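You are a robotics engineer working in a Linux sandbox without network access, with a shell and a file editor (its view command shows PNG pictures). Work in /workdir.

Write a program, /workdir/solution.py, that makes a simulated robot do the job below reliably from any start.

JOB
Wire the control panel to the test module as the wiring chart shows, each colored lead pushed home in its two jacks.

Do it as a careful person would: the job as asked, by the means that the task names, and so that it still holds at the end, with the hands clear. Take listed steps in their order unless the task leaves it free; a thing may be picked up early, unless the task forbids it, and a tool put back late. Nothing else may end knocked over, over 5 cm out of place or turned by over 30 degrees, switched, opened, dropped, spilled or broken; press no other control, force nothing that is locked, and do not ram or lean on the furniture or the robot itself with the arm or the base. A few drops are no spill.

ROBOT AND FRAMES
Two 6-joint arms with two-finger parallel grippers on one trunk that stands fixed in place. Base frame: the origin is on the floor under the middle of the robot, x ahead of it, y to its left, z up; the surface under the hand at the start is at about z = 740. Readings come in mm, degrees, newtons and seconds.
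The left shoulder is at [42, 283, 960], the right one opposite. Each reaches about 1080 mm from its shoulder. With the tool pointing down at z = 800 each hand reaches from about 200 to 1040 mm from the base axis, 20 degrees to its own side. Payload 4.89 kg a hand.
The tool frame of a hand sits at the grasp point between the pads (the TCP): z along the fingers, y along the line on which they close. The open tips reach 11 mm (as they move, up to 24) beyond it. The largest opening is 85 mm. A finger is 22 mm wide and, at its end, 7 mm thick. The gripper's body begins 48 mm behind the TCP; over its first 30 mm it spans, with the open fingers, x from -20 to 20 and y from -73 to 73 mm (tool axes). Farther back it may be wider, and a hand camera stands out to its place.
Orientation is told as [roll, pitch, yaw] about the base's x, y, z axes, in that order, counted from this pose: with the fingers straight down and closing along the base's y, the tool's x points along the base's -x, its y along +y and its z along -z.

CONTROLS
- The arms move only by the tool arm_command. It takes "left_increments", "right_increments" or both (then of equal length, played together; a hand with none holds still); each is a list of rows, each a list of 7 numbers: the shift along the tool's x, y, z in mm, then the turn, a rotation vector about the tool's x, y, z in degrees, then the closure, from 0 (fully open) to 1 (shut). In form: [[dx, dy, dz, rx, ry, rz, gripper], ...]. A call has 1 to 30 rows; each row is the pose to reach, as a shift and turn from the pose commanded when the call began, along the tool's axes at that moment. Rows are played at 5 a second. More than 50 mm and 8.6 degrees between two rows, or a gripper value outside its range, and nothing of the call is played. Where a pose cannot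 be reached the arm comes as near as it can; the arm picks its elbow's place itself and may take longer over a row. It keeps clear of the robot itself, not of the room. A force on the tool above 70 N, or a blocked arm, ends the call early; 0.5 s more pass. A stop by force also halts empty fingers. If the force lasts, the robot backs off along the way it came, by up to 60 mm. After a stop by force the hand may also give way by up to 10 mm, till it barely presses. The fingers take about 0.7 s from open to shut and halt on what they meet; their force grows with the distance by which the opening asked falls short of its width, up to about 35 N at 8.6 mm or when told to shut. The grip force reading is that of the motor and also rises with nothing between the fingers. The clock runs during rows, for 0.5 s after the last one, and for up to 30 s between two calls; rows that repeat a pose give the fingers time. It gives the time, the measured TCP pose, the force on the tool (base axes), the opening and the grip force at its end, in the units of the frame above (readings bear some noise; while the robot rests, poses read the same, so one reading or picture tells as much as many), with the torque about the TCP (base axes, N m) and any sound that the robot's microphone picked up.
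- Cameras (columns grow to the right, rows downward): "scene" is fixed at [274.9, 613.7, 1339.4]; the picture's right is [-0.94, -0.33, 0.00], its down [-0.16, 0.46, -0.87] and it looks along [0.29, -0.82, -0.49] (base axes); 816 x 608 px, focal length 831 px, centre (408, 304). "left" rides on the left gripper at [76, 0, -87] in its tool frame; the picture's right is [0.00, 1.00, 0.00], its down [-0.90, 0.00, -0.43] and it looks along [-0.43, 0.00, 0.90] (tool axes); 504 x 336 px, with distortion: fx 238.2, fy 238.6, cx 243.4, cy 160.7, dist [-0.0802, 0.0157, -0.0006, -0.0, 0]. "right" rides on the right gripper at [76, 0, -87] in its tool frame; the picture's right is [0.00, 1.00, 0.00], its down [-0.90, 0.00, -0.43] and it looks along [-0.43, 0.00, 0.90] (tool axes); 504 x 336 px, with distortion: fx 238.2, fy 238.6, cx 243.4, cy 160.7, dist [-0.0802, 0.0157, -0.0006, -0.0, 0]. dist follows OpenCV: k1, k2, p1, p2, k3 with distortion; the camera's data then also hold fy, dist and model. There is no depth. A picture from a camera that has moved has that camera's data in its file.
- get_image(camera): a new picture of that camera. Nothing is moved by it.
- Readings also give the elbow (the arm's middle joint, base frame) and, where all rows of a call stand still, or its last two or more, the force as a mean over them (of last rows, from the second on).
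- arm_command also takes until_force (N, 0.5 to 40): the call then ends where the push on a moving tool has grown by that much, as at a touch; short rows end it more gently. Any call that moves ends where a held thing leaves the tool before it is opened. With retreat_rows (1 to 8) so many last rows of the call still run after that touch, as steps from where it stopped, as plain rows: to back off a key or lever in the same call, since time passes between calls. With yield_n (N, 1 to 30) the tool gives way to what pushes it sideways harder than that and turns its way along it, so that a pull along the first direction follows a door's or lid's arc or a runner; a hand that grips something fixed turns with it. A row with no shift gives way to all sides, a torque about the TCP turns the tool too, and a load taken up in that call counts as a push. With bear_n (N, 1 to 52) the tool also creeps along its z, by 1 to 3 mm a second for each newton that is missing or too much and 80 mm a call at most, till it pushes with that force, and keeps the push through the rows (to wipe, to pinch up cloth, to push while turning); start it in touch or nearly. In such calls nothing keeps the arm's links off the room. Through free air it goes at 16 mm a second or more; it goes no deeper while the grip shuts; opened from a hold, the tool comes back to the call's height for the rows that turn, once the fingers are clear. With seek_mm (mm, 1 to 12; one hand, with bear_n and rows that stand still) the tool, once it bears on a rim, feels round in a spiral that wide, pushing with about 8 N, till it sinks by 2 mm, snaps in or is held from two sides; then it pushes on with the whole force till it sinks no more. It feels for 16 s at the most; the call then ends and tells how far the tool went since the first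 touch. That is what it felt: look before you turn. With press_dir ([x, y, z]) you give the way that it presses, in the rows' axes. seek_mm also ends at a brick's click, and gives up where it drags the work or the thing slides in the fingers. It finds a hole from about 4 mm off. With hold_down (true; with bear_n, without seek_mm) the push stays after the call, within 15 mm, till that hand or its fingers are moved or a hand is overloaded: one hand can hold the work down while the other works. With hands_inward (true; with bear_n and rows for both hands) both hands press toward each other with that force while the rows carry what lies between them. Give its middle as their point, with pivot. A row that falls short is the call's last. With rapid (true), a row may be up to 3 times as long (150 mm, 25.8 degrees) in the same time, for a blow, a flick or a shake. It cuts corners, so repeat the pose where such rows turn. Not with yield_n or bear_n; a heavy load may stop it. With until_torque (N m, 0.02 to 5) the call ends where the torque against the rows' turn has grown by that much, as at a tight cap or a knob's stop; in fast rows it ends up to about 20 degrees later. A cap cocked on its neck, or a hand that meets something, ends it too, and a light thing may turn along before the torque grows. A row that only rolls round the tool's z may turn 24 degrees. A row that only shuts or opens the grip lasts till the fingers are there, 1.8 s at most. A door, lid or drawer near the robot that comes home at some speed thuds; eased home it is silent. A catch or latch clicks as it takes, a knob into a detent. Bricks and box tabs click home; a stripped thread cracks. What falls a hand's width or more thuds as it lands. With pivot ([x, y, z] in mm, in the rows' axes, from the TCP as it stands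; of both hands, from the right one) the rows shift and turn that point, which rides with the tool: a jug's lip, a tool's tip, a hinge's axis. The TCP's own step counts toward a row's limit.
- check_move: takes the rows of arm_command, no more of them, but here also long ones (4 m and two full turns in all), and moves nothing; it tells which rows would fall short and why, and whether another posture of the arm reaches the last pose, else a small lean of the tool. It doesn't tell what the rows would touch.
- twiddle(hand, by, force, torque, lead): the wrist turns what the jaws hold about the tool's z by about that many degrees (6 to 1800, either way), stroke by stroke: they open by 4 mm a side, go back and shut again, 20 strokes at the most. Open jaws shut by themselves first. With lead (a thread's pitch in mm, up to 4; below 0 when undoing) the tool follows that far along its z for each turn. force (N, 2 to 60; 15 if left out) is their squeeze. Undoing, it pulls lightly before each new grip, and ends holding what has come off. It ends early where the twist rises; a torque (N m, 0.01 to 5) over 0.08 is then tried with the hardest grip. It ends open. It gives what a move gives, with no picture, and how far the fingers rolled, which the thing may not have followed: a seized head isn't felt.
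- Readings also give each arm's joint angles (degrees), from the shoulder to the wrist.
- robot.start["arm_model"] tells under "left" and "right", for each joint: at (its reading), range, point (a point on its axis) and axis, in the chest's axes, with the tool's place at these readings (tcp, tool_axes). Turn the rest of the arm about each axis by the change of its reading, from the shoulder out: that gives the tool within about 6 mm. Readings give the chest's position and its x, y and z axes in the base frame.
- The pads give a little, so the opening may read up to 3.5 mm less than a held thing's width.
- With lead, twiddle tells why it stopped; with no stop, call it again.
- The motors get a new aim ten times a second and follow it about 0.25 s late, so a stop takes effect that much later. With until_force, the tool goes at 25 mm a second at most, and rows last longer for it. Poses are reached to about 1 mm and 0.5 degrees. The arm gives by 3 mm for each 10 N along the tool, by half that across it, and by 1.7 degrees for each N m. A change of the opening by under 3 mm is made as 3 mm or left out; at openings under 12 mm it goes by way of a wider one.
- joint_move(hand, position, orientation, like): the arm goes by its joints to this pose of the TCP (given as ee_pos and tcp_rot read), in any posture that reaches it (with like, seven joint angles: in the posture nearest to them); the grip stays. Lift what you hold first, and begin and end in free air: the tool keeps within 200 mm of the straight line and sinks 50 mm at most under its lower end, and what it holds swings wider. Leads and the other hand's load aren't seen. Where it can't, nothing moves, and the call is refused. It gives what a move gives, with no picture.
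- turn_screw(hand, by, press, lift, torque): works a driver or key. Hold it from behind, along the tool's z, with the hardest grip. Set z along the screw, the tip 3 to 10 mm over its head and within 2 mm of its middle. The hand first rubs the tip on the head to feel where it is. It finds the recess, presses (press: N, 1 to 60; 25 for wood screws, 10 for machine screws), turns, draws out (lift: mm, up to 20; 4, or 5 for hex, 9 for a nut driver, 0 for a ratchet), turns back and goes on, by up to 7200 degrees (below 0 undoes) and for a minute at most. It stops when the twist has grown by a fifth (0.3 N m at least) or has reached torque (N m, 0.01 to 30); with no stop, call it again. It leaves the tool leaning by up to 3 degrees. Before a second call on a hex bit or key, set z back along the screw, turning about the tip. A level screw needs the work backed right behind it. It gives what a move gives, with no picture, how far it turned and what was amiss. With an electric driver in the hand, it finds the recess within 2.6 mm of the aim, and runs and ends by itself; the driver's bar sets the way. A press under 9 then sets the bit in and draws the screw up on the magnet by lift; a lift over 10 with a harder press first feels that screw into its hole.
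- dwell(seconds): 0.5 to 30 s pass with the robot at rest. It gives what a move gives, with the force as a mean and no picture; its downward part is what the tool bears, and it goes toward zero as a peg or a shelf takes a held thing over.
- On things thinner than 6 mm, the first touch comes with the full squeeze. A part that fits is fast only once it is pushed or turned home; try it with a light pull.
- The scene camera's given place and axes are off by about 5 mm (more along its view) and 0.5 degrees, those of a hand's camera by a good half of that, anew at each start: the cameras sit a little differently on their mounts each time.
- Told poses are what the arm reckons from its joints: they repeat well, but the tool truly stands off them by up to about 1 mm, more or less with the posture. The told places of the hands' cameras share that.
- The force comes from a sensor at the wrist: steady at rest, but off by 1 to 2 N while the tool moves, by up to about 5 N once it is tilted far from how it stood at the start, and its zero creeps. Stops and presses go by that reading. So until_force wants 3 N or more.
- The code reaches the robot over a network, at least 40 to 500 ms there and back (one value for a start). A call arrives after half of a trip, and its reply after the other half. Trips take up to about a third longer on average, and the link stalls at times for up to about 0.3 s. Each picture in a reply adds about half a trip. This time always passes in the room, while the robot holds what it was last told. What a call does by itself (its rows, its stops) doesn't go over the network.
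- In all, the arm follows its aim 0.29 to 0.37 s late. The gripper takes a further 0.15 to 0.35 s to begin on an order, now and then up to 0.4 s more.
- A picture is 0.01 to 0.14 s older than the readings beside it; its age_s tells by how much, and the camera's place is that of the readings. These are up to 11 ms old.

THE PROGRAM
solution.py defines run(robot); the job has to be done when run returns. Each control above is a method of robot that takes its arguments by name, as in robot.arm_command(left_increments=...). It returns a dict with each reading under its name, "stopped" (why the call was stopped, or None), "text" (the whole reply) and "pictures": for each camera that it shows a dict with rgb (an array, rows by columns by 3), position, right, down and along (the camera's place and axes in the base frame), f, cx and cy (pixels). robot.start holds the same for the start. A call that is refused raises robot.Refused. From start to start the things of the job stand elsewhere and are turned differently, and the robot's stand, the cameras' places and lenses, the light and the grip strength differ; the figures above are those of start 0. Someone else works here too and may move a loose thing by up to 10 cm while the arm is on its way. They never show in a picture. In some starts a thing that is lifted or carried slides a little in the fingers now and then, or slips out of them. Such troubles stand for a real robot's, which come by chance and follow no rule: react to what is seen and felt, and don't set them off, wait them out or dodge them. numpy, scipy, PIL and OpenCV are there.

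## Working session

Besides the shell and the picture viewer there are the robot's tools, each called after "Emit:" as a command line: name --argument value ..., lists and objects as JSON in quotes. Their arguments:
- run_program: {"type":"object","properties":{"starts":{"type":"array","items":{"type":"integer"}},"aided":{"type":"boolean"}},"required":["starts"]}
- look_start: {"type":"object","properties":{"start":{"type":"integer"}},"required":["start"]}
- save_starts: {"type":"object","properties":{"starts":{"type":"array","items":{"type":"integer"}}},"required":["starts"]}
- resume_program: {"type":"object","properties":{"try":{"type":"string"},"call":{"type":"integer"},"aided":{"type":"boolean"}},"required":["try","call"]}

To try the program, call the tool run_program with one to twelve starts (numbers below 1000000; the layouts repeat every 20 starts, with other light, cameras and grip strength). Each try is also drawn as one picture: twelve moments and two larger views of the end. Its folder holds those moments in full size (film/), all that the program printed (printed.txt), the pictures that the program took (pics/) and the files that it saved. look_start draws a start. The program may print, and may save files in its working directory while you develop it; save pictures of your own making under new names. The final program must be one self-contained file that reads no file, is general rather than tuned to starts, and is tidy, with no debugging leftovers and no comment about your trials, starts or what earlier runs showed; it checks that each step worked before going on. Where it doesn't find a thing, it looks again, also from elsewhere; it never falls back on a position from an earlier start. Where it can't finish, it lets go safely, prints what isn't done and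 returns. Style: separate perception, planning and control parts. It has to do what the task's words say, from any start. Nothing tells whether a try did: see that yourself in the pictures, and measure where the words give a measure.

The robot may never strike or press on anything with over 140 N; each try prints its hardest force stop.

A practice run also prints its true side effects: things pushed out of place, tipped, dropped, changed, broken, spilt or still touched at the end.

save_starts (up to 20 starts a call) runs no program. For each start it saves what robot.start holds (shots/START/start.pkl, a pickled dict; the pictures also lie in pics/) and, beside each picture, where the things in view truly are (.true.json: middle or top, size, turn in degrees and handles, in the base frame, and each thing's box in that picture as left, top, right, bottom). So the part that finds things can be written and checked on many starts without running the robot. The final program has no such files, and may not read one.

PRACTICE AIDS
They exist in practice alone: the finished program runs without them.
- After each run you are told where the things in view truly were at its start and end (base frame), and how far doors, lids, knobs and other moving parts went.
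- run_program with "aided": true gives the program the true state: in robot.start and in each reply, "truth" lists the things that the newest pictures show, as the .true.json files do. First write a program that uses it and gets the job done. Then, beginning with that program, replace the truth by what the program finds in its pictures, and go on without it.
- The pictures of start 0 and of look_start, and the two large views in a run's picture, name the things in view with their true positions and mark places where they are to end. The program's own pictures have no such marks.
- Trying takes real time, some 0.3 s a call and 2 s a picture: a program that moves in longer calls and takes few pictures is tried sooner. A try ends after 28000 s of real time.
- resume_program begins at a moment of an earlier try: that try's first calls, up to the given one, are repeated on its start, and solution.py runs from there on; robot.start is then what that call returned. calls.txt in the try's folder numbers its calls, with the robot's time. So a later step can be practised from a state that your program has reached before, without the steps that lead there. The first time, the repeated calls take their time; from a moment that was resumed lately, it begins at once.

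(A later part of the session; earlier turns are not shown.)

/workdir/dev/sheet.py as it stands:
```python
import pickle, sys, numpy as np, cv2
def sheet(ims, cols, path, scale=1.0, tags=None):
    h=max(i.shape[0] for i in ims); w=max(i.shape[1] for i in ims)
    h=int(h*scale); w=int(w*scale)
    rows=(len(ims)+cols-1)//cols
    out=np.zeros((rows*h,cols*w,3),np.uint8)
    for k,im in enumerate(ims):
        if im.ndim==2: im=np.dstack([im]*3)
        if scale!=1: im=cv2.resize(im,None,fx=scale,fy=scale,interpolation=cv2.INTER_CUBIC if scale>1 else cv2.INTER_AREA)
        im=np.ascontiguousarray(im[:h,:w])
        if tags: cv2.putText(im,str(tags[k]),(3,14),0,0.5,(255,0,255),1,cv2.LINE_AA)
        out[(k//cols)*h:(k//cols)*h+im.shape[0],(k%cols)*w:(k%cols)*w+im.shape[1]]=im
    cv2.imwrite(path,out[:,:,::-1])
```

```bash
cd /workdir && cat src/a_head.py src/b_view.py src/e_plugs.py
```

```text
"""Wire the control panel to the test module as the wiring chart shows.

The right hand does the work and carries the only camera that is used.  Lengths are in mm,
angles in degrees, forces in N; places are in the base frame unless said otherwise.
"""
import functools
import itertools
from dataclasses import dataclass

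import cv2
import numpy as np
from scipy import ndimage
from scipy.optimize import least_squares
from scipy.sparse import csr_matrix
from scipy.sparse.csgraph import dijkstra
from scipy.spatial.transform import Rotation

# ----------------------------------------------------------------------------------------------
# Dimensions of the things and of the hand
# ----------------------------------------------------------------------------------------------
UP = np.array([0.0, 0.0, 1.0])
NOMINAL_TABLE = 740.0
JACK_HEIGHT = 40.0                  # a jack's axis over the table
RING_RADIUS = 7.0                   # the light ring round a jack
LABEL_RISE = 19.5                   # a label's middle over its jack
BOX_HEIGHT = 70.0                   # the front edge of panel and module
BOX_OVERHANG = 42.0                 # how far a box reaches beyond its outermost jack
FREE_SIDES = 90.0                   # how far to each side of the boxes the table is free of tall things
FREE_DEPTH = 215.0                  # how far before the boxes a plug lies safely on the table
CORD_LENGTH = 355.0
CORD_RADIUS = 2.0
BODY_HALF = np.array([13.0, 6.5, 6.5])
TAIL_LENGTH = 11.0                  # the cone between a plug's body and its cord
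PIN_LENGTH = {"red": 9.0, "yellow": 9.0, "green": 13.5, "blue": 13.5}
COLOURS = tuple(PIN_LENGTH)

TIP_REACH = 24.0                    # fingertips beyond the TCP at small openings
FINGER_HALF_WIDTH = 11.0
FINGER_THICKNESS = 8.0
FULL_OPENING = 85.0
ARM_REACH = 912.0                   # from the arm's first axis, with the hand pointing down near the table
ARM_GIVE = 0.28                     # mm for each newton on the tool
TOOL_DOWN = np.diag([-1.0, 1.0, -1.0])


def unit(v):
    return np.asarray(v, float) / np.linalg.norm(v)


def turn(yaw=0.0, pitch=0.0, roll=0.0):
    return Rotation.from_euler("xyz", [roll, pitch, yaw], degrees=True).as_matrix()


def heading(v):
    return float(np.degrees(np.arctan2(v[1], v[0])))


def wrap(angle):
    return (angle + 180.0) % 360.0 - 180.0


@dataclass
class Pose:
    """A place and axes (the columns of R)."""
    p: np.ndarray
    R: np.ndarray

    def to_world(self, points):
        return np.asarray(points, float) @ self.R.T + self.p

    def to_local(self, points):
        return (np.asarray(points, float) - self.p) @ self.R

    def __mul__(self, other):
        return Pose(self.to_world(other.p), self.R @ other.R)

    def inverse(self):
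        return Pose(-self.p @ self.R, self.R.T)

    def shifted(self, shift):
        return Pose(self.p + shift, self.R)

    def at_height(self, z):
        return Pose(np.array([self.p[0], self.p[1], z]), self.R)

    def nudged(self, change):
        """This pose after a shift and a turn (six numbers) in its own axes."""
        return self * Pose(np.asarray(change[:3], float),
                           Rotation.from_rotvec(change[3:6], degrees=True).as_matrix())


def level(pose):
    """The same place and heading, without pitch and roll."""
    return Pose(pose.p, turn(heading(pose.R[:, 0])))


def tool_pose(place, yaw=0.0, pitch=0.0):
    return Pose(np.asarray(place, float), turn(yaw, pitch) @ TOOL_DOWN)


# ----------------------------------------------------------------------------------------------
# Perception: pictures
# ----------------------------------------------------------------------------------------------
class View:
    """A picture with its camera; mount_error is the true camera's pose in the told one's axes."""

    def __init__(self, picture, mount_error=np.zeros(6)):
        self.rgb = np.asarray(picture["rgb"], np.float32)
        self.grey = self.rgb.mean(axis=2)
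        u, _, vt = np.linalg.svd(np.array([picture[k] for k in ("right", "down", "along")], float).T)
        self.told = Pose(np.array(picture["position"], float), u @ vt)
        self.camera = self.told.nudged(mount_error)
        self.focal = np.array([picture["f"], picture.get("fy", picture["f"])], float)
        self.centre = np.array([picture["cx"], picture["cy"]], float)
        self.distortion = np.array(picture.get("dist", np.zeros(5)), float)

    def project(self, points, camera=None):
        q = (camera or self.camera).to_local(points)
        depth = np.maximum(q[..., 2], 1.0)
        x, y = np.clip(q[..., 0] / depth, -2, 2), np.clip(q[..., 1] / depth, -2, 2)
        k1, k2, p1, p2, k3 = self.distortion
        r = x * x + y * y
        gain = 1 + r * (k1 + r * (k2 + r * k3))
        bent = np.stack([x * gain + 2 * p1 * x * y + p2 * (r + 2 * x * x),
                         y * gain + 2 * p2 * x * y + p1 * (r + 2 * y * y)], axis=-1)
        return bent * self.focal + self.centre

    def rays(self, pixels):
        matrix = np.array([[self.focal[0], 0, self.centre[0]], [0, self.focal[1], self.centre[1]], [0, 0, 1]])
        flat = cv2.undistortPoints(np.asarray(pixels, float).reshape(-1, 1, 2), matrix, self.distortion)
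        return np.c_[flat.reshape(-1, 2), np.ones(len(flat))] @ self.camera.R.T

    def shows(self, points, margin=0):
        pixels = self.project(points)
        size = np.array(self.grey.shape[::-1])
        return np.all((pixels >= margin) & (pixels <= size - 1 - margin), axis=-1)

    def sample(self, image, points):
        """The values of an image of this view at a 2-D array of points in space; 0 outside it."""
        pixels = self.project(points).astype(np.float32)
        return cv2.remap(image, pixels[..., 0], pixels[..., 1], cv2.INTER_LINEAR)


def plane_grid(origin, across, down, half_width, half_height, step):
    """Points of a rectangle in space, laid out as the rows and columns of a picture."""
    columns = np.arange(-round(half_width / step), round(half_width / step) + 1) * step
    rows = np.arange(-round(half_height / step), round(half_height / step) + 1) * step
    return np.asarray(origin, float) + columns[None, :, None] * across + rows[:, None, None] * down


# Each lead's colour as (log R/G, log B/G), counted from the colour of the table.
LEAD_CHROMA = {"red": (1.0, -0.2), "yellow": (0.32, -1.15), "green": (-0.52, -0.58), "blue": (-0.26, 0.42)}


def table_colour(view, front):
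    """The table's colour just before the boxes; it sets the white balance for the leads' colours."""
    patch = plane_grid(front.to_world([-70, 0, -JACK_HEIGHT]), front.R[:, 1], front.R[:, 0], 190, 55, 3.0)
    return np.median(view.sample(view.rgb, patch)[view.shows(patch)], axis=0)


def chroma_of(view, table):
    logs = np.log(cv2.GaussianBlur(view.rgb, (0, 0), 0.7) / table + 0.03)
    return np.dstack([logs[..., 0] - logs[..., 1], logs[..., 2] - logs[..., 1]])


def colour_maps(view, table):
    """For each lead colour, a picture from 0 to 1 of how much each pixel is of that colour."""
    chroma = chroma_of(view, table)
    length = np.linalg.norm(chroma, axis=2) + 1e-6
    maps = {}
    for colour, typical in LEAD_CHROMA.items():
        along = chroma @ unit(typical)
        strength = np.clip((along / np.linalg.norm(typical) - 0.25) / 0.4, 0, 1)
        off_hue = np.degrees(np.arccos(np.clip(along / length, -1, 1)))
        maps[colour] = (strength * np.clip((38 - off_hue) / 12, 0, 1)).astype(np.float32)
    return maps


# ----------------------------------------------------------------------------------------------
# Perception: the plugs.  A plug's pose sits in the middle of its body, with x toward the pin.
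# ----------------------------------------------------------------------------------------------
BODY_POINTS = np.array([np.multiply(corner, BODY_HALF - 1.8 * (np.arange(3) != full))
                        for corner in itertools.product((-1, 1), repeat=3) for full in range(3)])
TAIL_POINTS = np.array([(x, radius * np.cos(a), radius * np.sin(a))
                        for x, radius in ((-BODY_HALF[0], 4.0), (-BODY_HALF[0] - TAIL_LENGTH, 2.4))
                        for a in np.arange(12) * np.pi / 6])
DISC = cv2.getStructuringElement(cv2.MORPH_ELLIPSE, (5, 5))


@dataclass
class Bench:
    """What stays in place: the jacks from left to right, and the table's colour."""
    jacks: list
    tint: np.ndarray = None

    def __post_init__(self):
        places = np.array([jack.p for jack in self.jacks])
        self.front = Pose(places.mean(axis=0), face_axes(places))
        self.table = self.front.p[2] - JACK_HEIGHT
        self.half_width = np.abs(self.front.to_local(places)[:, 1]).max() + BOX_OVERHANG

    def seat(self, jack, gap=0.0):
        """The pose of a plug in a jack, with a gap between its body and the face."""
        return self.jacks[jack].nudged([-BODY_HALF[0] - gap, 0, 0, 0, 0, 0])


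class LeadView:
    """A view with its maps of the leads' colours; the boxes have colours too and are blanked out."""

    def __init__(self, view, bench):
        self.view = view
        rays = view.rays(np.mgrid[:view.grey.shape[1], :view.grey.shape[0]].T.reshape(-1, 2)) @ bench.front.R
        eye = bench.front.to_local(view.camera.p)
        boxes = np.zeros(len(rays), bool)
        for height in (-JACK_HEIGHT, BOX_HEIGHT - JACK_HEIGHT):
            hits = eye + rays * ((height - eye[2]) / np.minimum(rays[:, 2:], -1e-3))
            boxes |= (hits[:, 0] > -1) & (np.abs(hits[:, 1]) < bench.half_width)
        self.boxes = boxes.reshape(view.grey.shape).astype(np.float32)
        self.maps = {colour: seen * (1 - self.boxes) for colour, seen in colour_maps(view, bench.tint).items()}
        dark = cv2.GaussianBlur(view.grey, (0, 0), 1.0) < 0.3 * bench.tint.mean()
        self.bare = ((np.linalg.norm(chroma_of(view, bench.tint), axis=2) < 0.2) & ~dark).astype(np.float32)
        dark[:int(view.centre[1]) + 15] = False
        fingers = ndimage.binary_opening(dark & (sum(self.maps.values()) < 0.5), iterations=2)
        self.fingers = ndimage.binary_dilation(fingers, iterations=2).astype(np.float32)

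    def cover(self, colour):
        """Where a thing of this colour can't be made out: under other leads and before the boxes."""
        return np.max([self.maps[c] for c in COLOURS if c != colour] + [self.boxes], axis=0)


def plug_outline(view, pose, pixels):
    """How far (in pixels) each pixel lies inside the outline of a plug's body and tail."""
    depths = []
    for points in (BODY_POINTS, TAIL_POINTS):
        shown = view.project(pose.to_world(points))
        hull = shown[cv2.convexHull(shown.astype(np.float32), returnPoints=False).ravel()]
        edges = np.roll(hull, -1, axis=0) - hull
        inward = np.c_[-edges[:, 1], edges[:, 0]] / (np.linalg.norm(edges, axis=1)[:, None] + 1e-9)
        depths.append((pixels @ inward.T - (hull * inward).sum(axis=1)).min(axis=1))
    return np.maximum(*depths)


def pixels_round(view, pose, margin):
    """The pixels in a box round a plug's outline."""
    shown = view.project(pose.to_world(np.r_[BODY_POINTS, TAIL_POINTS]))
    size = np.array(view.grey.shape[::-1])
    low = np.clip(shown.min(axis=0) - margin, 0, size).astype(int)
    high = np.clip(shown.max(axis=0) + margin + 1, 0, size).astype(int)
    return np.mgrid[low[0]:high[0], low[1]:high[1]].reshape(2, -1).T


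@dataclass
class PlugFit:
    pose: Pose
    filled: float       # share of the outline, where not hidden, that has the plug's colour
    misfit: float       # area on which outline and colour disagree, as a share of the outline's
    hidden: float       # share of the outline that is hidden
    tail: float         # share of the tail that has the plug's colour or is hidden
    runs_on: float      # share of the stretch beyond the body that has the plug's colour, as a mere cord would

    @property
    def sound(self):
        return self.filled > 0.68 and self.misfit < 0.42 and self.tail > 0.5

    @property
    def doubt(self):
        return self.misfit + 0.15 * self.hidden + 0.3 * (1 - self.tail) + 0.3 * self.runs_on


def fit_plug(looks, colour, prior, spread, start=None):
    """Fit a plug's outline to its colour in some views; spread is how well the prior is known."""
    others = [ndimage.maximum_filter(look.cover(colour), footprint=DISC) for look in looks]
    change = np.zeros(7)
    if start is not None:
        offset = prior.inverse() * start
        change[:6] = np.r_[offset.p, Rotation.from_matrix(offset.R).as_rotvec(degrees=True)]

    def gather(margin):
        pose, samples = prior.nudged(change), []
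        for look, other in zip(looks, others):
            pixels = pixels_round(look.view, pose, margin)
            neck, end = look.view.project(pose.to_world([[-BODY_HALF[0], 0, 0], [-BODY_HALF[0] - TAIL_LENGTH, 0, 0]]))
            keep = (plug_outline(look.view, pose, pixels) > -margin) & ((pixels - end) @ (neck - end) > 0)
            index = tuple(pixels[keep].T[::-1])
            samples.append((look.view, pixels[keep], look.maps[colour][index], 1 - other[index]))
        return samples

    def drawn(x, view, pixels, softness):
        return 0.5 + 0.5 * np.tanh((plug_outline(view, prior.nudged(x), pixels) + x[6]) / softness)

    def misfit(x, samples, softness):
        errors = [(drawn(x, view, pixels, softness) - seen) * weight for view, pixels, seen, weight in samples]
        return np.concatenate(errors + [x / np.r_[spread, 0.5] * 0.7])

    for margin, softness in ((9, 3.0), (5, 1.5), (4, 1.1)):
        samples = gather(margin)
        change = least_squares(misfit, change, args=(samples, softness), x_scale=[1, 1, 1, 4, 4, 4, 0.5],
                               diff_step=None, xtol=1e-3, ftol=1e-4, max_nfev=20).x
    pose = prior.nudged(change)
    sums = []
    for view, pixels, seen, weight in gather(4):
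        model = drawn(change, view, pixels, 1.1)
        sums.append([model.sum(), weight @ model, weight @ (model * seen), weight @ np.abs(model - seen)])
    outlines, areas, fills, errors = np.array(sums).T
    filled = min(fills.sum() / (areas.sum() + 5), ((fills + 20) / (areas + 20)).min())
    tail = pose.to_world([[(-BODY_HALF[0] - k, 0, 0) for k in np.linspace(4, TAIL_LENGTH + 3, 8)]])
    covered = np.mean([look.view.sample(np.maximum(look.maps[colour], other), tail) for look, other in zip(looks, others)])
    ahead = pose.to_world([[(BODY_HALF[0] + k, y, 0) for y in range(-9, 10)] for k in range(7, 22, 2)])
    runs_on = np.mean([look.view.sample(look.maps[colour], ahead).max(axis=1) > 0.3 for look in looks])
    return PlugFit(pose, filled, errors.sum() / (areas.sum() + 5), 1 - areas.sum() / (outlines.sum() + 1), covered, runs_on)


def plug_template(yaw):
    """Weights that answer to a plug seen from above: its body and tail against what borders them."""
    grid = plane_grid(np.zeros(3), np.array([0, 1.0, 0]), np.array([1.0, 0, 0]), 34, 34, 1.0) @ turn(yaw)
    x, y = grid[..., 0], np.abs(grid[..., 1])
    inside = ((np.abs(x) < 12) & (y < 5.5)) | ((x < 0) & (x > -30) & (y < 2))
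    near = ((np.abs(x) < 16) & (y < 9.5)) | ((x < 0) & (y < 5))
    border = (x < 27) & (x > -28) & (y < 14) & ~near
    return (inside / inside.sum() - 0.8 * border / border.sum()).astype(np.float32)


PLUG_TEMPLATES = {yaw: plug_template(yaw) for yaw in range(-180, 180, 12)}


def spot_plugs(look, colour, middle, half_width, half_depth):
    """Likely poses, best first, of plugs that lie in a level rectangle."""
    points = plane_grid(middle, np.array([0, 1.0, 0]), np.array([1.0, 0, 0]), half_width, half_depth, 1.0)
    own = look.view.sample(look.maps[colour], points)
    evidence = np.maximum(own, 0.5 * look.view.sample(look.cover(colour) - look.boxes, points))
    scores = np.array([cv2.filter2D(evidence, -1, t, borderType=cv2.BORDER_CONSTANT) for t in PLUG_TEMPLATES.values()])
    in_the_open = cv2.blur(look.view.sample(look.bare, points), (61, 61)) > 0.2
    best = scores.max(axis=0) * (cv2.blur(own, (11, 11)) > 0.25) * in_the_open
    peaks = sorted(np.argwhere((best == ndimage.maximum_filter(best, 19)) & (best > 0.42)), key=lambda ij: -best[tuple(ij)])
    yaws = list(PLUG_TEMPLATES)
    return [Pose(points[i, j], turn(yaws[scores[:, i, j].argmax()])) for i, j in peaks[:7]]


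LYING_SPREAD = np.array([10.0, 10.0, 2.0, 6.0, 4.0, 20.0])
CLOSE_SPREAD = np.array([10.0, 10.0, 4.0, 6.0, 8.0, 20.0])
HELD_SPREAD = np.array([4.0, 0.7, 0.1, 1.0, 10.0, 2.0])
SEATED_SPREAD = np.array([6.0, 1.0, 0.1, 1.0, 1.0, 3.0])


def has_cord(look, plug):
    """Whether a thin coloured line, with bare table on both sides, leads away from a plug's tail."""
    radii, along = np.arange(30.0, 100.0, 3.0)[:, None], np.arange(-110.0, 111.0)
    angles = np.clip(along / radii, -2.0, 2.0)
    arcs = level(plug).to_world(np.dstack([-radii * np.cos(angles), radii * np.sin(angles), 0 * angles]))
    bare = ndimage.maximum_filter1d(look.view.sample(look.bare, arcs), 15) > 0.5
    lines = (look.view.sample(sum(look.maps.values()), arcs) > 0.25) & np.roll(bare, 10, 1) & np.roll(bare, -10, 1)
    hits = (lines & (np.abs(angles) < 1.5)).any(axis=1)
    return hits.sum() >= max(4, 0.35 * (hits | look.view.shows(arcs[:, len(along) // 2])).sum())


def is_loose(look, bench, plug, seated):
    """Whether a plug lies on the free part of the table, and isn't just a seated one in the line of sight."""
    x, y, z = bench.front.to_local(plug.p)
    eye = look.view.camera.p
    off_sight = [np.linalg.norm(np.cross(bench.seat(jack, 6).p - eye, unit(plug.p - eye))) for jack in seated]
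    return ((x < -6 or abs(y) > bench.half_width) and abs(y) < bench.half_width + FREE_SIDES and z < -12
            and min(off_sight, default=np.inf) > 20)


def find_plugs(look, bench, colour, seated):
    """Fits of the loose plugs of a colour; seated are the jacks that hold such a plug."""
    middle = bench.front.to_world([-190, 0, BODY_HALF[2] - JACK_HEIGHT])
    found = []
    for guess in spot_plugs(look, colour, middle, bench.half_width + FREE_SIDES + 30, 220):
        both_ways = [guess.nudged([0, 0, 0, 0, 0, yaw]) for yaw in (0, 180) if is_loose(look, bench, guess, seated)]
        fits = [fit_plug([look], colour, prior, LYING_SPREAD) for prior in both_ways if has_cord(look, prior)]
        fits = [fit for fit in fits if fit.sound and is_loose(look, bench, fit.pose, seated)]
        found += sorted(fits, key=lambda fit: fit.doubt)[:1]
    return found


def same_plug(first, second):
    x, y, _ = first.to_local(second.p)
    return abs(x) < 22 and abs(y) < 10


def refind_plug(looks, bench, colour, guess, seated):
    """The pose of the loose plug near a guess, fitted to all the views, or None."""
    guess = level(guess).at_height(bench.table + BODY_HALF[2])
    for prior in [guess] + spot_plugs(looks[-1], colour, guess.p, 50, 50):
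        fit = fit_plug(looks, colour, prior, CLOSE_SPREAD)
        if fit.sound and any(has_cord(look, fit.pose) and is_loose(look, bench, fit.pose, seated) for look in looks):
            return fit.pose
    return None


def seat_gap(look, bench, colour, jack):
    """How far a plug stands out of its jack: infinite if it isn't there, None if it is hidden."""
    fit = fit_plug([look], colour, bench.seat(jack), SEATED_SPREAD)
    DEV('gap', jack=jack, colour=colour, fit=fit)  # DEV
    gap = -bench.seat(jack).to_local(fit.pose.p)[0]
    if fit.hidden > 0.6 and abs(gap) < 3:
        return None
    return gap if fit.filled > 0.6 and gap > -3 else np.inf


def free_spot(look, bench, colour, near):
    """The place near a point, away from other leads, that is best for laying a plug down."""
    x, y, _ = bench.front.to_local(near)
    points = plane_grid(bench.front.to_world([-130, y, 15 - JACK_HEIGHT]), bench.front.R[:, 1], bench.front.R[:, 0], 100, 110, 2.0)
    clutter = cv2.blur(look.view.sample(look.cover(colour), points), (25, 35), anchor=(12, 24))
    local = bench.front.to_local(points)
    cost = 10 * clutter + np.hypot(local[..., 0] - x, local[..., 1] - y) / 100
    cost[(local[..., 0] > -70) | (local[..., 0] < -190) | (np.abs(local[..., 1]) > bench.half_width)] = np.inf
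    return points.reshape(-1, 3)[cost.argmin()]


def map_cords(looks, bench, colour, plug):
    """Points along the middle of the cords, and of other plugs, that several views show round a plug.

    Returns the points and their colours.
    """
    flat = plane_grid(level(plug).to_world([-10, 0, 0]), level(plug).R[:, 1], level(plug).R[:, 0], 33, 75, 1.5)
    heights = bench.table + np.arange(CORD_RADIUS, 44, 1.5)
    points = np.concatenate([np.dstack([flat[..., :2], np.full(flat.shape[:2], z)]) for z in heights])
    shape = (len(heights),) + flat.shape[:2]
    masks = []
    for look in looks:
        own = np.zeros(look.view.grey.shape, np.float32)
        pixels = pixels_round(look.view, plug, 3)
        own[tuple(pixels.T[::-1])] = plug_outline(look.view, plug, pixels) > -2.5
        masks.append(own)
    found = []
    for lead in COLOURS:
        seen, hidden = [], []
        for look, own in zip(looks, masks):
            shown = cv2.GaussianBlur(look.maps[lead] * (1 - own * (lead == colour)), (0, 0), 1.0)
            cover = np.max([look.cover(lead), look.fingers, own * (lead == colour)], axis=0)
            seen.append(look.view.sample(shown, points).reshape(shape))
            hidden.append(1 - look.view.sample(1 - cover, points).reshape(shape))
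        seen, hidden = np.array(seen), np.array(hidden)
        agreed = ((seen + hidden).min(axis=0) > 0.4) & ((seen > 0.4).sum(axis=0) >= 2)
        score = agreed * np.maximum(seen, 0.5 * hidden).sum(axis=0)
        weights = np.clip(score - score.max(axis=0) + 0.15, 0, None) * agreed
        best = score.max(axis=0)
        taken = (best > 0) & (best > ndimage.maximum_filter(best, 5) - 0.3)
        middle = np.tensordot(heights, weights, 1)[taken] / weights.sum(axis=0)[taken]
        found.append(np.c_[flat[taken][:, :2], middle])
    return np.concatenate(found), np.repeat(COLOURS, [len(part) for part in found])


# ----------------------------------------------------------------------------------------------
# Perception: how the leads lie on each other
# ----------------------------------------------------------------------------------------------
@dataclass
class Leg:
    """The stretch of cord behind a plug, as points on the table, with something about each of them."""
    points: np.ndarray
    run: np.ndarray         # the length of cord up to the point
    course: np.ndarray      # the direction of the cord, away from the plug
    hidden: np.ndarray      # whether another lead lies on it
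    crowding: np.ndarray    # how much else lies where the fingers would come down to pinch it


def longest_line(costs, start, limit):
    """The cells of a grid along the longest of the cheapest ways from a start that cost less than a limit."""
    cells = np.arange(costs.size).reshape(costs.shape)
    pairs = ((cells[:-1], cells[1:], 1.0), (cells[:, :-1], cells[:, 1:], 1.0),
             (cells[:-1, :-1], cells[1:, 1:], 1.41), (cells[:-1, 1:], cells[1:, :-1], 1.41))
    a, b, length = np.hstack([[a.ravel(), b.ravel(), np.full(a.size, length)] for a, b, length in pairs])
    a, b = a.astype(int), b.astype(int)
    graph = csr_matrix((length * (costs.flat[a] + costs.flat[b]) / 2, (a, b)), shape=(costs.size,) * 2)
    total, before = dijkstra(graph, directed=False, indices=start, limit=limit, return_predecessors=True)
    steps = {start: 0}
    for cell in np.argsort(total)[1:np.isfinite(total).sum()]:
        steps[cell] = steps[before[cell]] + 1
    line = [max(steps, key=lambda cell: steps[cell] - 10 * costs.flat[cell])]
    while line[-1] != start:
        line.append(before[line[-1]])
    return np.array(line[::-1])


def trace_legs(near, far, bench, plugs):
    """Follow the cords of some plugs, given as {jack: (colour, pose)}, in a view near the boxes and one farther back."""
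    grid = plane_grid(bench.front.to_world([-200, 0, 4 - JACK_HEIGHT]), bench.front.R[:, 1], bench.front.R[:, 0],
                      bench.half_width + FREE_SIDES, 200, 1.5)

    def seen(colour, at):
        is_near = (bench.front.to_local(at)[..., 0] > -200) & near.view.shows(at)
        return np.where(is_near, near.view.sample(near.maps[colour], at), far.view.sample(far.maps[colour], at))

    maps = {colour: seen(colour, grid) for colour in COLOURS}
    any_colour, cells = np.max(list(maps.values()), axis=0), grid.reshape(-1, 3)
    pixels = near.view.project(cells)
    footprint = np.array([(x, y, 0) for x in range(-16, 17, 2) for y in range(-24, 25, 2)])
    beside = np.abs(footprint[:, 1]) > 7
    legs = {}
    for jack, (colour, plug) in plugs.items():
        tail = near.view.project(plug.to_world([-BODY_HALF[0] - TAIL_LENGTH / 2, 0, 0]))
        line = longest_line(1 / (0.02 + maps[colour] + 0.1 * any_colour), np.linalg.norm(pixels - tail, axis=1).argmin(), 600)
        if len(line) < 10:
            continue
        points = ndimage.gaussian_filter1d(cells[line], 2, axis=0, mode="nearest")
        run = np.r_[0, np.cumsum(np.linalg.norm(np.diff(points, axis=0), axis=1))]
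        course = ndimage.gaussian_filter1d(points, 5, axis=0, order=1, mode="nearest")
        prints = np.array([point + footprint @ turn(heading(way)).T for point, way in zip(points, course)])
        crowding = sum(seen(lead, prints) * (beside | (lead != colour)) for lead in COLOURS).mean(axis=1)
        hidden = (maps[colour] < 0.2 * any_colour).flat[line]
        legs[jack] = Leg(*(part[run < 0.57 * CORD_LENGTH] for part in (points, run, course, hidden, crowding)))
    return legs


def find_pins(legs, wiring):
    """For each plug, the plugs whose legs lie on top where its own leg first meets their lead."""
    pins = {jack: set() for jack in range(8)}
    for (jack, leg), ends in itertools.product(legs.items(), wiring.values()):
        crossings = []
        for end in set(ends) & set(legs) if jack not in ends else ():
            apart = np.linalg.norm(leg.points[:, None] - legs[end].points, axis=2)
            under, over = leg.hidden & (apart.min(axis=1) < 4), (apart[:, legs[end].hidden] < 4).any(axis=1)
            crossings += [(k, legs[end].run[apart[k].argmin()], under[k], end) for k in np.flatnonzero(under | over)]
        if crossings and min(crossings)[2]:
            pins[jack].add(min(crossings)[3])
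    return pins
```

```bash
cd /workdir && cat dev/rec.py dev/show.py dev/calls.py dev/vh.py dev/lay.py dev/gaps.py; ls runs | tail -30
```

```text
# ---- development recorder (not part of the final program)
import pickle as _pickle, time as _time, sys as _sys, builtins as _b
_inner_run = run
_LOG = []
def _plain(v):
    if isinstance(v, Pose): return ('Pose', v.p, v.R)
    if hasattr(v, '__dataclass_fields__'): return {k: _plain(getattr(v, k)) for k in v.__dataclass_fields__}
    if isinstance(v, dict): return {k: _plain(x) for k, x in v.items()}
    if callable(v): return None
    return v
def DEV(tag, **kw):
    _LOG.append(('DEV', tag, {k: _plain(v) for k, v in kw.items()}, []))
def print(*a):
    _LOG.append(('print', ' '.join(map(str, a)), {}, []))
    if not str(a[0]).startswith(('  ', 'red', 'green', 'blue', 'yellow', 'chart', 'All four')): _b.print(*a)
class _Rec:
    def __init__(s, robot):
        s._r = robot; s.start = robot.start; s.Refused = robot.Refused
    def __getattr__(s, name):
        f = getattr(s._r, name)
        def call(**kw):
            fr = _sys._getframe(1); where = []
            while fr is not None and len(where) < 8 and fr.f_code.co_name != 'run':
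                where.append(fr.f_code.co_name); fr = fr.f_back
            r = f(**kw)
            _LOG.append((name, kw, r, where))
            return r
        return call
def run(robot):
    del _LOG[:]
    try:
        _inner_run(_Rec(robot))
    finally:
        _pickle.dump(dict(start=robot.start, log=_LOG), open('log.pkl', 'wb'))
        _b.print('cpu', round(_time.process_time(), 1))
"""one line per odd attempt. usage: show.py RUNGLOB [all]"""
import pickle,sys,glob,re
def num(s): return [float(v) for v in re.findall(r'-?\d+\.?\d*',s.replace('np.float64',''))]
for path in sorted(glob.glob('/workdir/runs/'+sys.argv[1]+('*' if 'start' not in sys.argv[1] else ''))):
    d=pickle.load(open(path+'/log.pkl','rb')); n=0; rows=[]; order=[]
    for l in d['log']:
        if l[0]=='get_image': n+=1
        if l[0]=='arm_command' and rows:
            h=l[2].get('heard')
            if h and h!='snap': rows[-1][1]+=f' <{h}@{[w for w in l[3] if w not in("play","move","<genexpr>")][0]}>'; rows[-1][0]=True
            if 'out of reach' in l[2]['text']: rows[-1][1]+=' <reach>'; rows[-1][0]=True
        if l[0]!='print': continue
        t=l[1]
        if t.startswith(('red','green','blue','yellow')):
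            v=num(t); rows.append([False,f"{n} {t[0]}{int(v[0])} ({v[1]:.0f},{v[2]:.0f},{v[4]:.0f}°)"]); order.append(f"{t[0]}{int(v[0])}")
        elif not rows: continue
        elif t.startswith('  grasp'):
            v=num(t); rows[-1][1]+=f' G{n}:'+','.join(f'{a:g}' for a in v[:6]); rows[-1][0]|=v[4]>20
        elif t.startswith('  held'):
            v=num(t); odd=abs(v[0])>2.6 or abs(v[4])>10 or v[6]<0.85
            if odd: rows[-1][1]+=f' H{n}:x{v[0]:g} p{v[4]:g} f{v[6]:g} w{v[9]:g}'; rows[-1][0]=True
        elif t.startswith('  push'):
            v=num(t); odd=abs(v[1])>2.2 or abs(v[2])>1.5 or abs(v[3])>1.5 or 'True' not in t
            if odd: rows[-1][1]+=f" P{v[0]:g}>{v[1]:g},{v[2]:g},{v[3]:g} {'snap' if 'True' in t else 'silent'}"; rows[-1][0]=True
        elif t.startswith(('seated','All four')): pass
        else: rows[-1][1]+=' !'+t.replace('Setback: ','').replace('the ','').strip()[:44]; rows[-1][0]=True
    print('==',path[14:],' '.join(order))
    last=None
    for odd,t in rows:
        key=re.sub(r'[-\d.]+','',t)
        if (odd or len(sys.argv)>2) and key!=last: print('  ',t)
        last=key
"""usage: calls.py run firstpic lastpic"""
import pickle,sys,glob
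path=glob.glob('/workdir/runs/'+sys.argv[1])[0]; d=pickle.load(open(path+'/log.pkl','rb')); n=0;c=0
for l in d['log']:
    if l[0]=='get_image': n+=1
    if l[0] in('get_image','arm_command'): c+=1
    if int(sys.argv[2])<=n<=int(sys.argv[3]):
        if l[0]=='arm_command':
            r=l[2]; print(c,r['time_s'],[w for w in l[3] if w not in('play','move','<genexpr>')][:2],r['right_ee_pos'],r['right_tcp_rot'],r['right_contact_force'],r['right_grip_width'],(r['stopped'] or '')[:12],(r['stopped'] or '')[29:75],r.get('heard',''))
        elif l[0]=='get_image': print(c,'pic',n)
        elif l[0]=='print': print('   >',l[1][:120])
from data import *
def setup(path):
    d,pics=load(path)
    rows=find_jack_rows(View(pics[0][0]))
    jacks,err=calibrate([p[0] for p in pics[1:7]],rows)
    b=Bench(jacks); b.tint=table_colour(View(pics[7][0],err),b.front)
    return d,pics,b,err
def events(d,tag):
    n=0
    for l in d['log']:
        if l[0]=='get_image': n+=1
        if l[0]=='DEV' and l[1]==tag: yield n,{k:unplain(v) for k,v in l[2].items()}
def zoom(view,pose,maps=None,half=45,s=4):
    c=view.project(pose.to_world([-4,0,0])).astype(int); x0,y0=max(c[0]-half,0),max(c[1]-half,0)
    im=(np.clip(view.rgb/255,0,1)**0.6*255).astype(np.uint8) if maps is None else np.dstack([(maps*255).astype(np.uint8)]*3)
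    im=cv2.resize(im[y0:y0+2*half,x0:x0+2*half],None,fx=s,fy=s,interpolation=cv2.INTER_CUBIC)
    for pts in (BODY_POINTS,TAIL_POINTS):
        q=(view.project(pose.to_world(pts))-[x0,y0]+0.5)*s-0.5
        cv2.polylines(im,[cv2.convexHull(q.astype(np.int32))],True,(255,0,255),1)
    return im
if __name__=='__main__':
    d,pics,b,err=setup('/workdir/runs/006_start1')
    ims=[];ims2=[];ims3=[]
    for n,e in list(events(d,'held'))[:5]:
        look=LeadView(View(pics[n-1][0],err),b); P=e['tool']*e['held']
        ims.append(zoom(look.view,P)); ims2.append(zoom(look.view,P,look.maps[e['task']['colour']]))
    for n,e in list(events(d,'take'))[:5]:
        look=LeadView(View(pics[n-3][0],err),b); P=level(e['plug'])
        ims3.append(zoom(look.view,P,half=30,s=6))
    sheet(ims+ims2+ims3,5,'z.png')
from vh import *
import core,time
W=dict(red=(0,5),yellow=(2,7),green=(1,4),blue=(3,6)); N='rgybgrby'
def state(path):
    d,pics,b,err=setup(path)
    near,far=[LeadView(View(p[0],err),b) for p in pics[-2:]]
    tasks=[]
    for c in COLOURS:
        F=sorted(find_plugs(near,b,c,[]),key=lambda f:f.doubt)[:2]
        tasks+=assign_jacks(b,c,[f.pose for f in F],list(W[c]))
    return b,near,far,tasks
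def draw(b,near,far,legs,s=1.0):
    g=plane_grid(b.front.to_world([-170,0,-36]),-b.front.R[:,1],-b.front.R[:,0],290,185,1/s)
    isn=((b.front.to_local(g)[...,0]>-200)&near.view.shows(g))[...,None]
    im=np.where(isn,near.view.sample(near.view.rgb,g),far.view.sample(far.view.rgb,g))
    im=(np.clip(im/255,0,1)**0.8*255).astype(np.uint8).copy()
    for j,l in legs.items():
        for (x,y,_),h,c in list(zip(b.front.to_local(l.points),l.hidden,l.crowding)):
            u=(int((290-y)*s),int((15-x)*s))
            if h: cv2.circle(im,u,5,(255,255,255),1)
        for (x,y,_),c in list(zip(b.front.to_local(l.points),l.crowding))[::4]:
            cv2.circle(im,(int((290-y)*s),int((15-x)*s)),1 if c<0.01 else 0,(0,0,0),-1)
    return im
if __name__=='__main__':
  if not os.path.exists('lay.pkl'):
    S={}; ims=[]
    for path in sorted(glob.glob('/workdir/runs/013*')):
        b,near,far,tasks=state(path); t0=time.time(); legs=trace_legs(near,far,b,{t.jack:(t.colour,t.plug) for t in tasks}); S[path[-2:]]=(b,tasks,legs)
        print(round(time.time()-t0,1),[int(l.run[-1]) for l in legs.values()]); ims.append(draw(b,near,far,legs,0.8))
    pickle.dump(S,open('lay.pkl','wb')); sheet(ims[1:7],3,'z.png')
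  for k,(b,tasks,traces) in pickle.load(open('lay.pkl','rb')).items():
    pins=find_pins(traces,W); tr=[]
    core.DEV=lambda tag,**k: tr.append(k)
    t0=time.time(); next_task(b,W,set(),tasks,pins,[0]*8); cost,least=tr[0]['cost'],tr[0]['least']
    done=frozenset(); s=''
    while len(done)<8:
        j=min((j for j in range(8) if j not in done),key=lambda j:cost(done,j)); s+=f" {N[j]}{j}:{cost(done,j)-least(done|{j}):.1f}"; done|={j}
    print(k,' '.join(f"{N[j]}{j}<"+','.join(f"{N[q]}{q}" for q in p) for j,p in pins.items() if p),'|',s,f"= {least(frozenset()):.1f}",round(time.time()-t0,1))
from vh import *
import sys
rows=[]
for path in sorted(glob.glob('/workdir/runs/'+sys.argv[1]+'*')):
    d,pics,b,err=setup(path)
    for n,e in events(d,'gap'):
        f=e['fit']; seat=b.seat(e['jack']); gap=-seat.to_local(f['pose'][1])[0]
        T=[t for t in pics[n-1][1] if t['name']==e['colour']+' plug' and np.linalg.norm(np.array(t['centre'])-seat.p)<15]
        face=645 if b.front.p[0]<670 else 695
        tg=face-(13.8 if e['colour'] in('red','yellow') else 11.7)-T[0]['centre'][0] if T else 99
        rows.append((path[14:],n,e['jack'],gap,tg,f['hidden'],f['filled'],f['misfit']))
A=np.array([r[2:] for r in rows],float)
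for j in range(8):
    a=A[(A[:,0]==j)&(np.abs(A[:,2])<1)]; print(j,len(a),'gap',np.percentile(a[:,1],[2,50,98]),'hidden',np.percentile(a[:,3],[50,90]),'filled',np.percentile(a[:,4],[2,50]))
seen=set()
for r in rows:
    if r[4]>1.5 and (r[0],r[2]) not in seen: seen.add((r[0],r[2])); print(r[:3],np.round(r[3:],2))
010_start1
010_start10
010_start2
011_start10
012_start11
012_start2
012_start6
012_start9
013_start20
013_start22
013_start26
013_start29
013_start30
013_start31
013_start33
013_start34
013_start37
013_start38
014_start22
014_start29
014_start31
014_start37
015_start20
015_start26
015_start30
015_start33
015_start34
015_start38
015_start49
015_start51
```

```bash
cd /workdir && grep -n "def carry" -A22 dev/solution_015.py; cat dev/data.py dev/core.py | head -60; cat dev/ed.py
```

```text
1249:    def carry(self, jack):
1250-        """Bring the plug before its jack, and see that it still sits in the fingers as it was taken."""
1251-        self.move_plug(self.bench.seat(jack, 66).at_height(self.bench.table + CARRY_HEIGHT))
1252-        colour, in_hand = self.held
1253-        expected = self.arm.pose * in_hand
1254-        fit = fit_plug([self.look()], colour, expected, HELD_SPREAD)
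1255-        d = expected.inverse() * fit.pose  # DEV
1256-        print('  held', d.p.round(1), Rotation.from_matrix(d.R).as_rotvec(degrees=True).round(1), np.round([fit.filled, fit.misfit, fit.tail], 2), self.arm.opening)  # DEV
1257-        DEV('held', task=dict(colour=colour), held=in_hand, tool=self.arm.pose)  # DEV
1258-        if not (self.holds_body() and fit.sound and abs(expected.to_local(fit.pose.p)[0]) < 3.5):
1259-            raise Setback("the plug has slid in the fingers")
1260-
1261-    def insert(self, jack):
1262-        colour, in_hand = self.held
1263-        pin, seat = PIN_LENGTH[colour], functools.partial(self.bench.seat, jack)
1264-
1265-        def gap():
1266-            return -seat().to_local((self.arm.pose * in_hand).p)[0]
1267-
1268-        self.move_plug(seat(pin + 9).at_height(self.bench.table + CARRY_HEIGHT), seat(pin + 9))
1269-        self.move_plug(seat(pin + 5))
1270-        self.arm.sounds = ""
1271-        self.arm.move(seat(-4) * in_hand.inverse(), guard=LIGHT_TOUCH, step=1.5)
import pickle, glob, os, sys, numpy as np
sys.path.insert(0,'/workdir/dev')
os.system('cd /workdir; cat src/*.py > dev/core.py; echo "def DEV(*a,**k): pass" >> dev/core.py')
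from core import *
from sheet import sheet
np.set_printoptions(precision=2,suppress=True,linewidth=170)
def load(path):
    d=pickle.load(open(path+'/log.pkl','rb'))
    pics=[(r['pictures'][kw['camera']],r.get('truth'),w) for n,kw,r,w in d['log'] if n=='get_image']
    return d,pics
def survey(path):
    d,pics=load(path)
    rows=find_jack_rows(View(pics[0][0]))
    jacks,err=calibrate([p[0] for p in pics[1:7]],rows)
    return pics,jacks,err
def true_pose(t):
    col=t['name'].split()[0]; P=Pose(np.array(t['centre']),turn(t['yaw']+90))
    return col,P.nudged([(TAIL_LENGTH-PIN_LENGTH[col])/2,0,0,0,0,0])
def unplain(v):
    return Pose(v[1],v[2]) if isinstance(v,tuple) and v and isinstance(v[0],str) and v[0]=='Pose' else v
"""Wire the control panel to the test module as the wiring chart shows.

The right hand does the work and carries the only camera that is used.  Lengths are in mm,
angles in degrees, forces in N; places are in the base frame unless said otherwise.
"""
import functools
import itertools
from dataclasses import dataclass

import cv2
import numpy as np
from scipy import ndimage
from scipy.optimize import least_squares
from scipy.sparse import csr_matrix
from scipy.sparse.csgraph import dijkstra
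from scipy.spatial.transform import Rotation

# ----------------------------------------------------------------------------------------------
# Dimensions of the things and of the hand
# ----------------------------------------------------------------------------------------------
UP = np.array([0.0, 0.0, 1.0])
NOMINAL_TABLE = 740.0
JACK_HEIGHT = 40.0                  # a jack's axis over the table
RING_RADIUS = 7.0                   # the light ring round a jack
LABEL_RISE = 19.5                   # a label's middle over its jack
BOX_HEIGHT = 70.0                   # the front edge of panel and module
BOX_OVERHANG = 42.0                 # how far a box reaches beyond its outermost jack
FREE_SIDES = 90.0                   # how far to each side of the boxes the table is free of tall things
FREE_DEPTH = 215.0                  # how far before the boxes a plug lies safely on the table
CORD_LENGTH = 355.0
CORD_RADIUS = 2.0
BODY_HALF = np.array([13.0, 6.5, 6.5])
TAIL_LENGTH = 11.0                  # the cone between a plug's body and its cord
PIN_LENGTH = {"red": 9.0, "yellow": 9.0, "green": 13.5, "blue": 13.5}
COLOURS = tuple(PIN_LENGTH)

TIP_REACH = 24.0                    # fingertips beyond the TCP at small openings
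FINGER_HALF_WIDTH = 11.0
FINGER_THICKNESS = 8.0
FULL_OPENING = 85.0
def edit(p,*pairs):
    p='/workdir/src/'+p; s=open(p).read()
    for a,b in pairs:
        if isinstance(a,tuple):
            i=s.index(a[0]); j=s.index(a[1],i) if a[1] else len(s); s=s[:i]+b+s[j:]
        else:
            assert s.count(a)==1,(p,a,s.count(a)); s=s.replace(a,b)
    open(p,'w').write(s)
```

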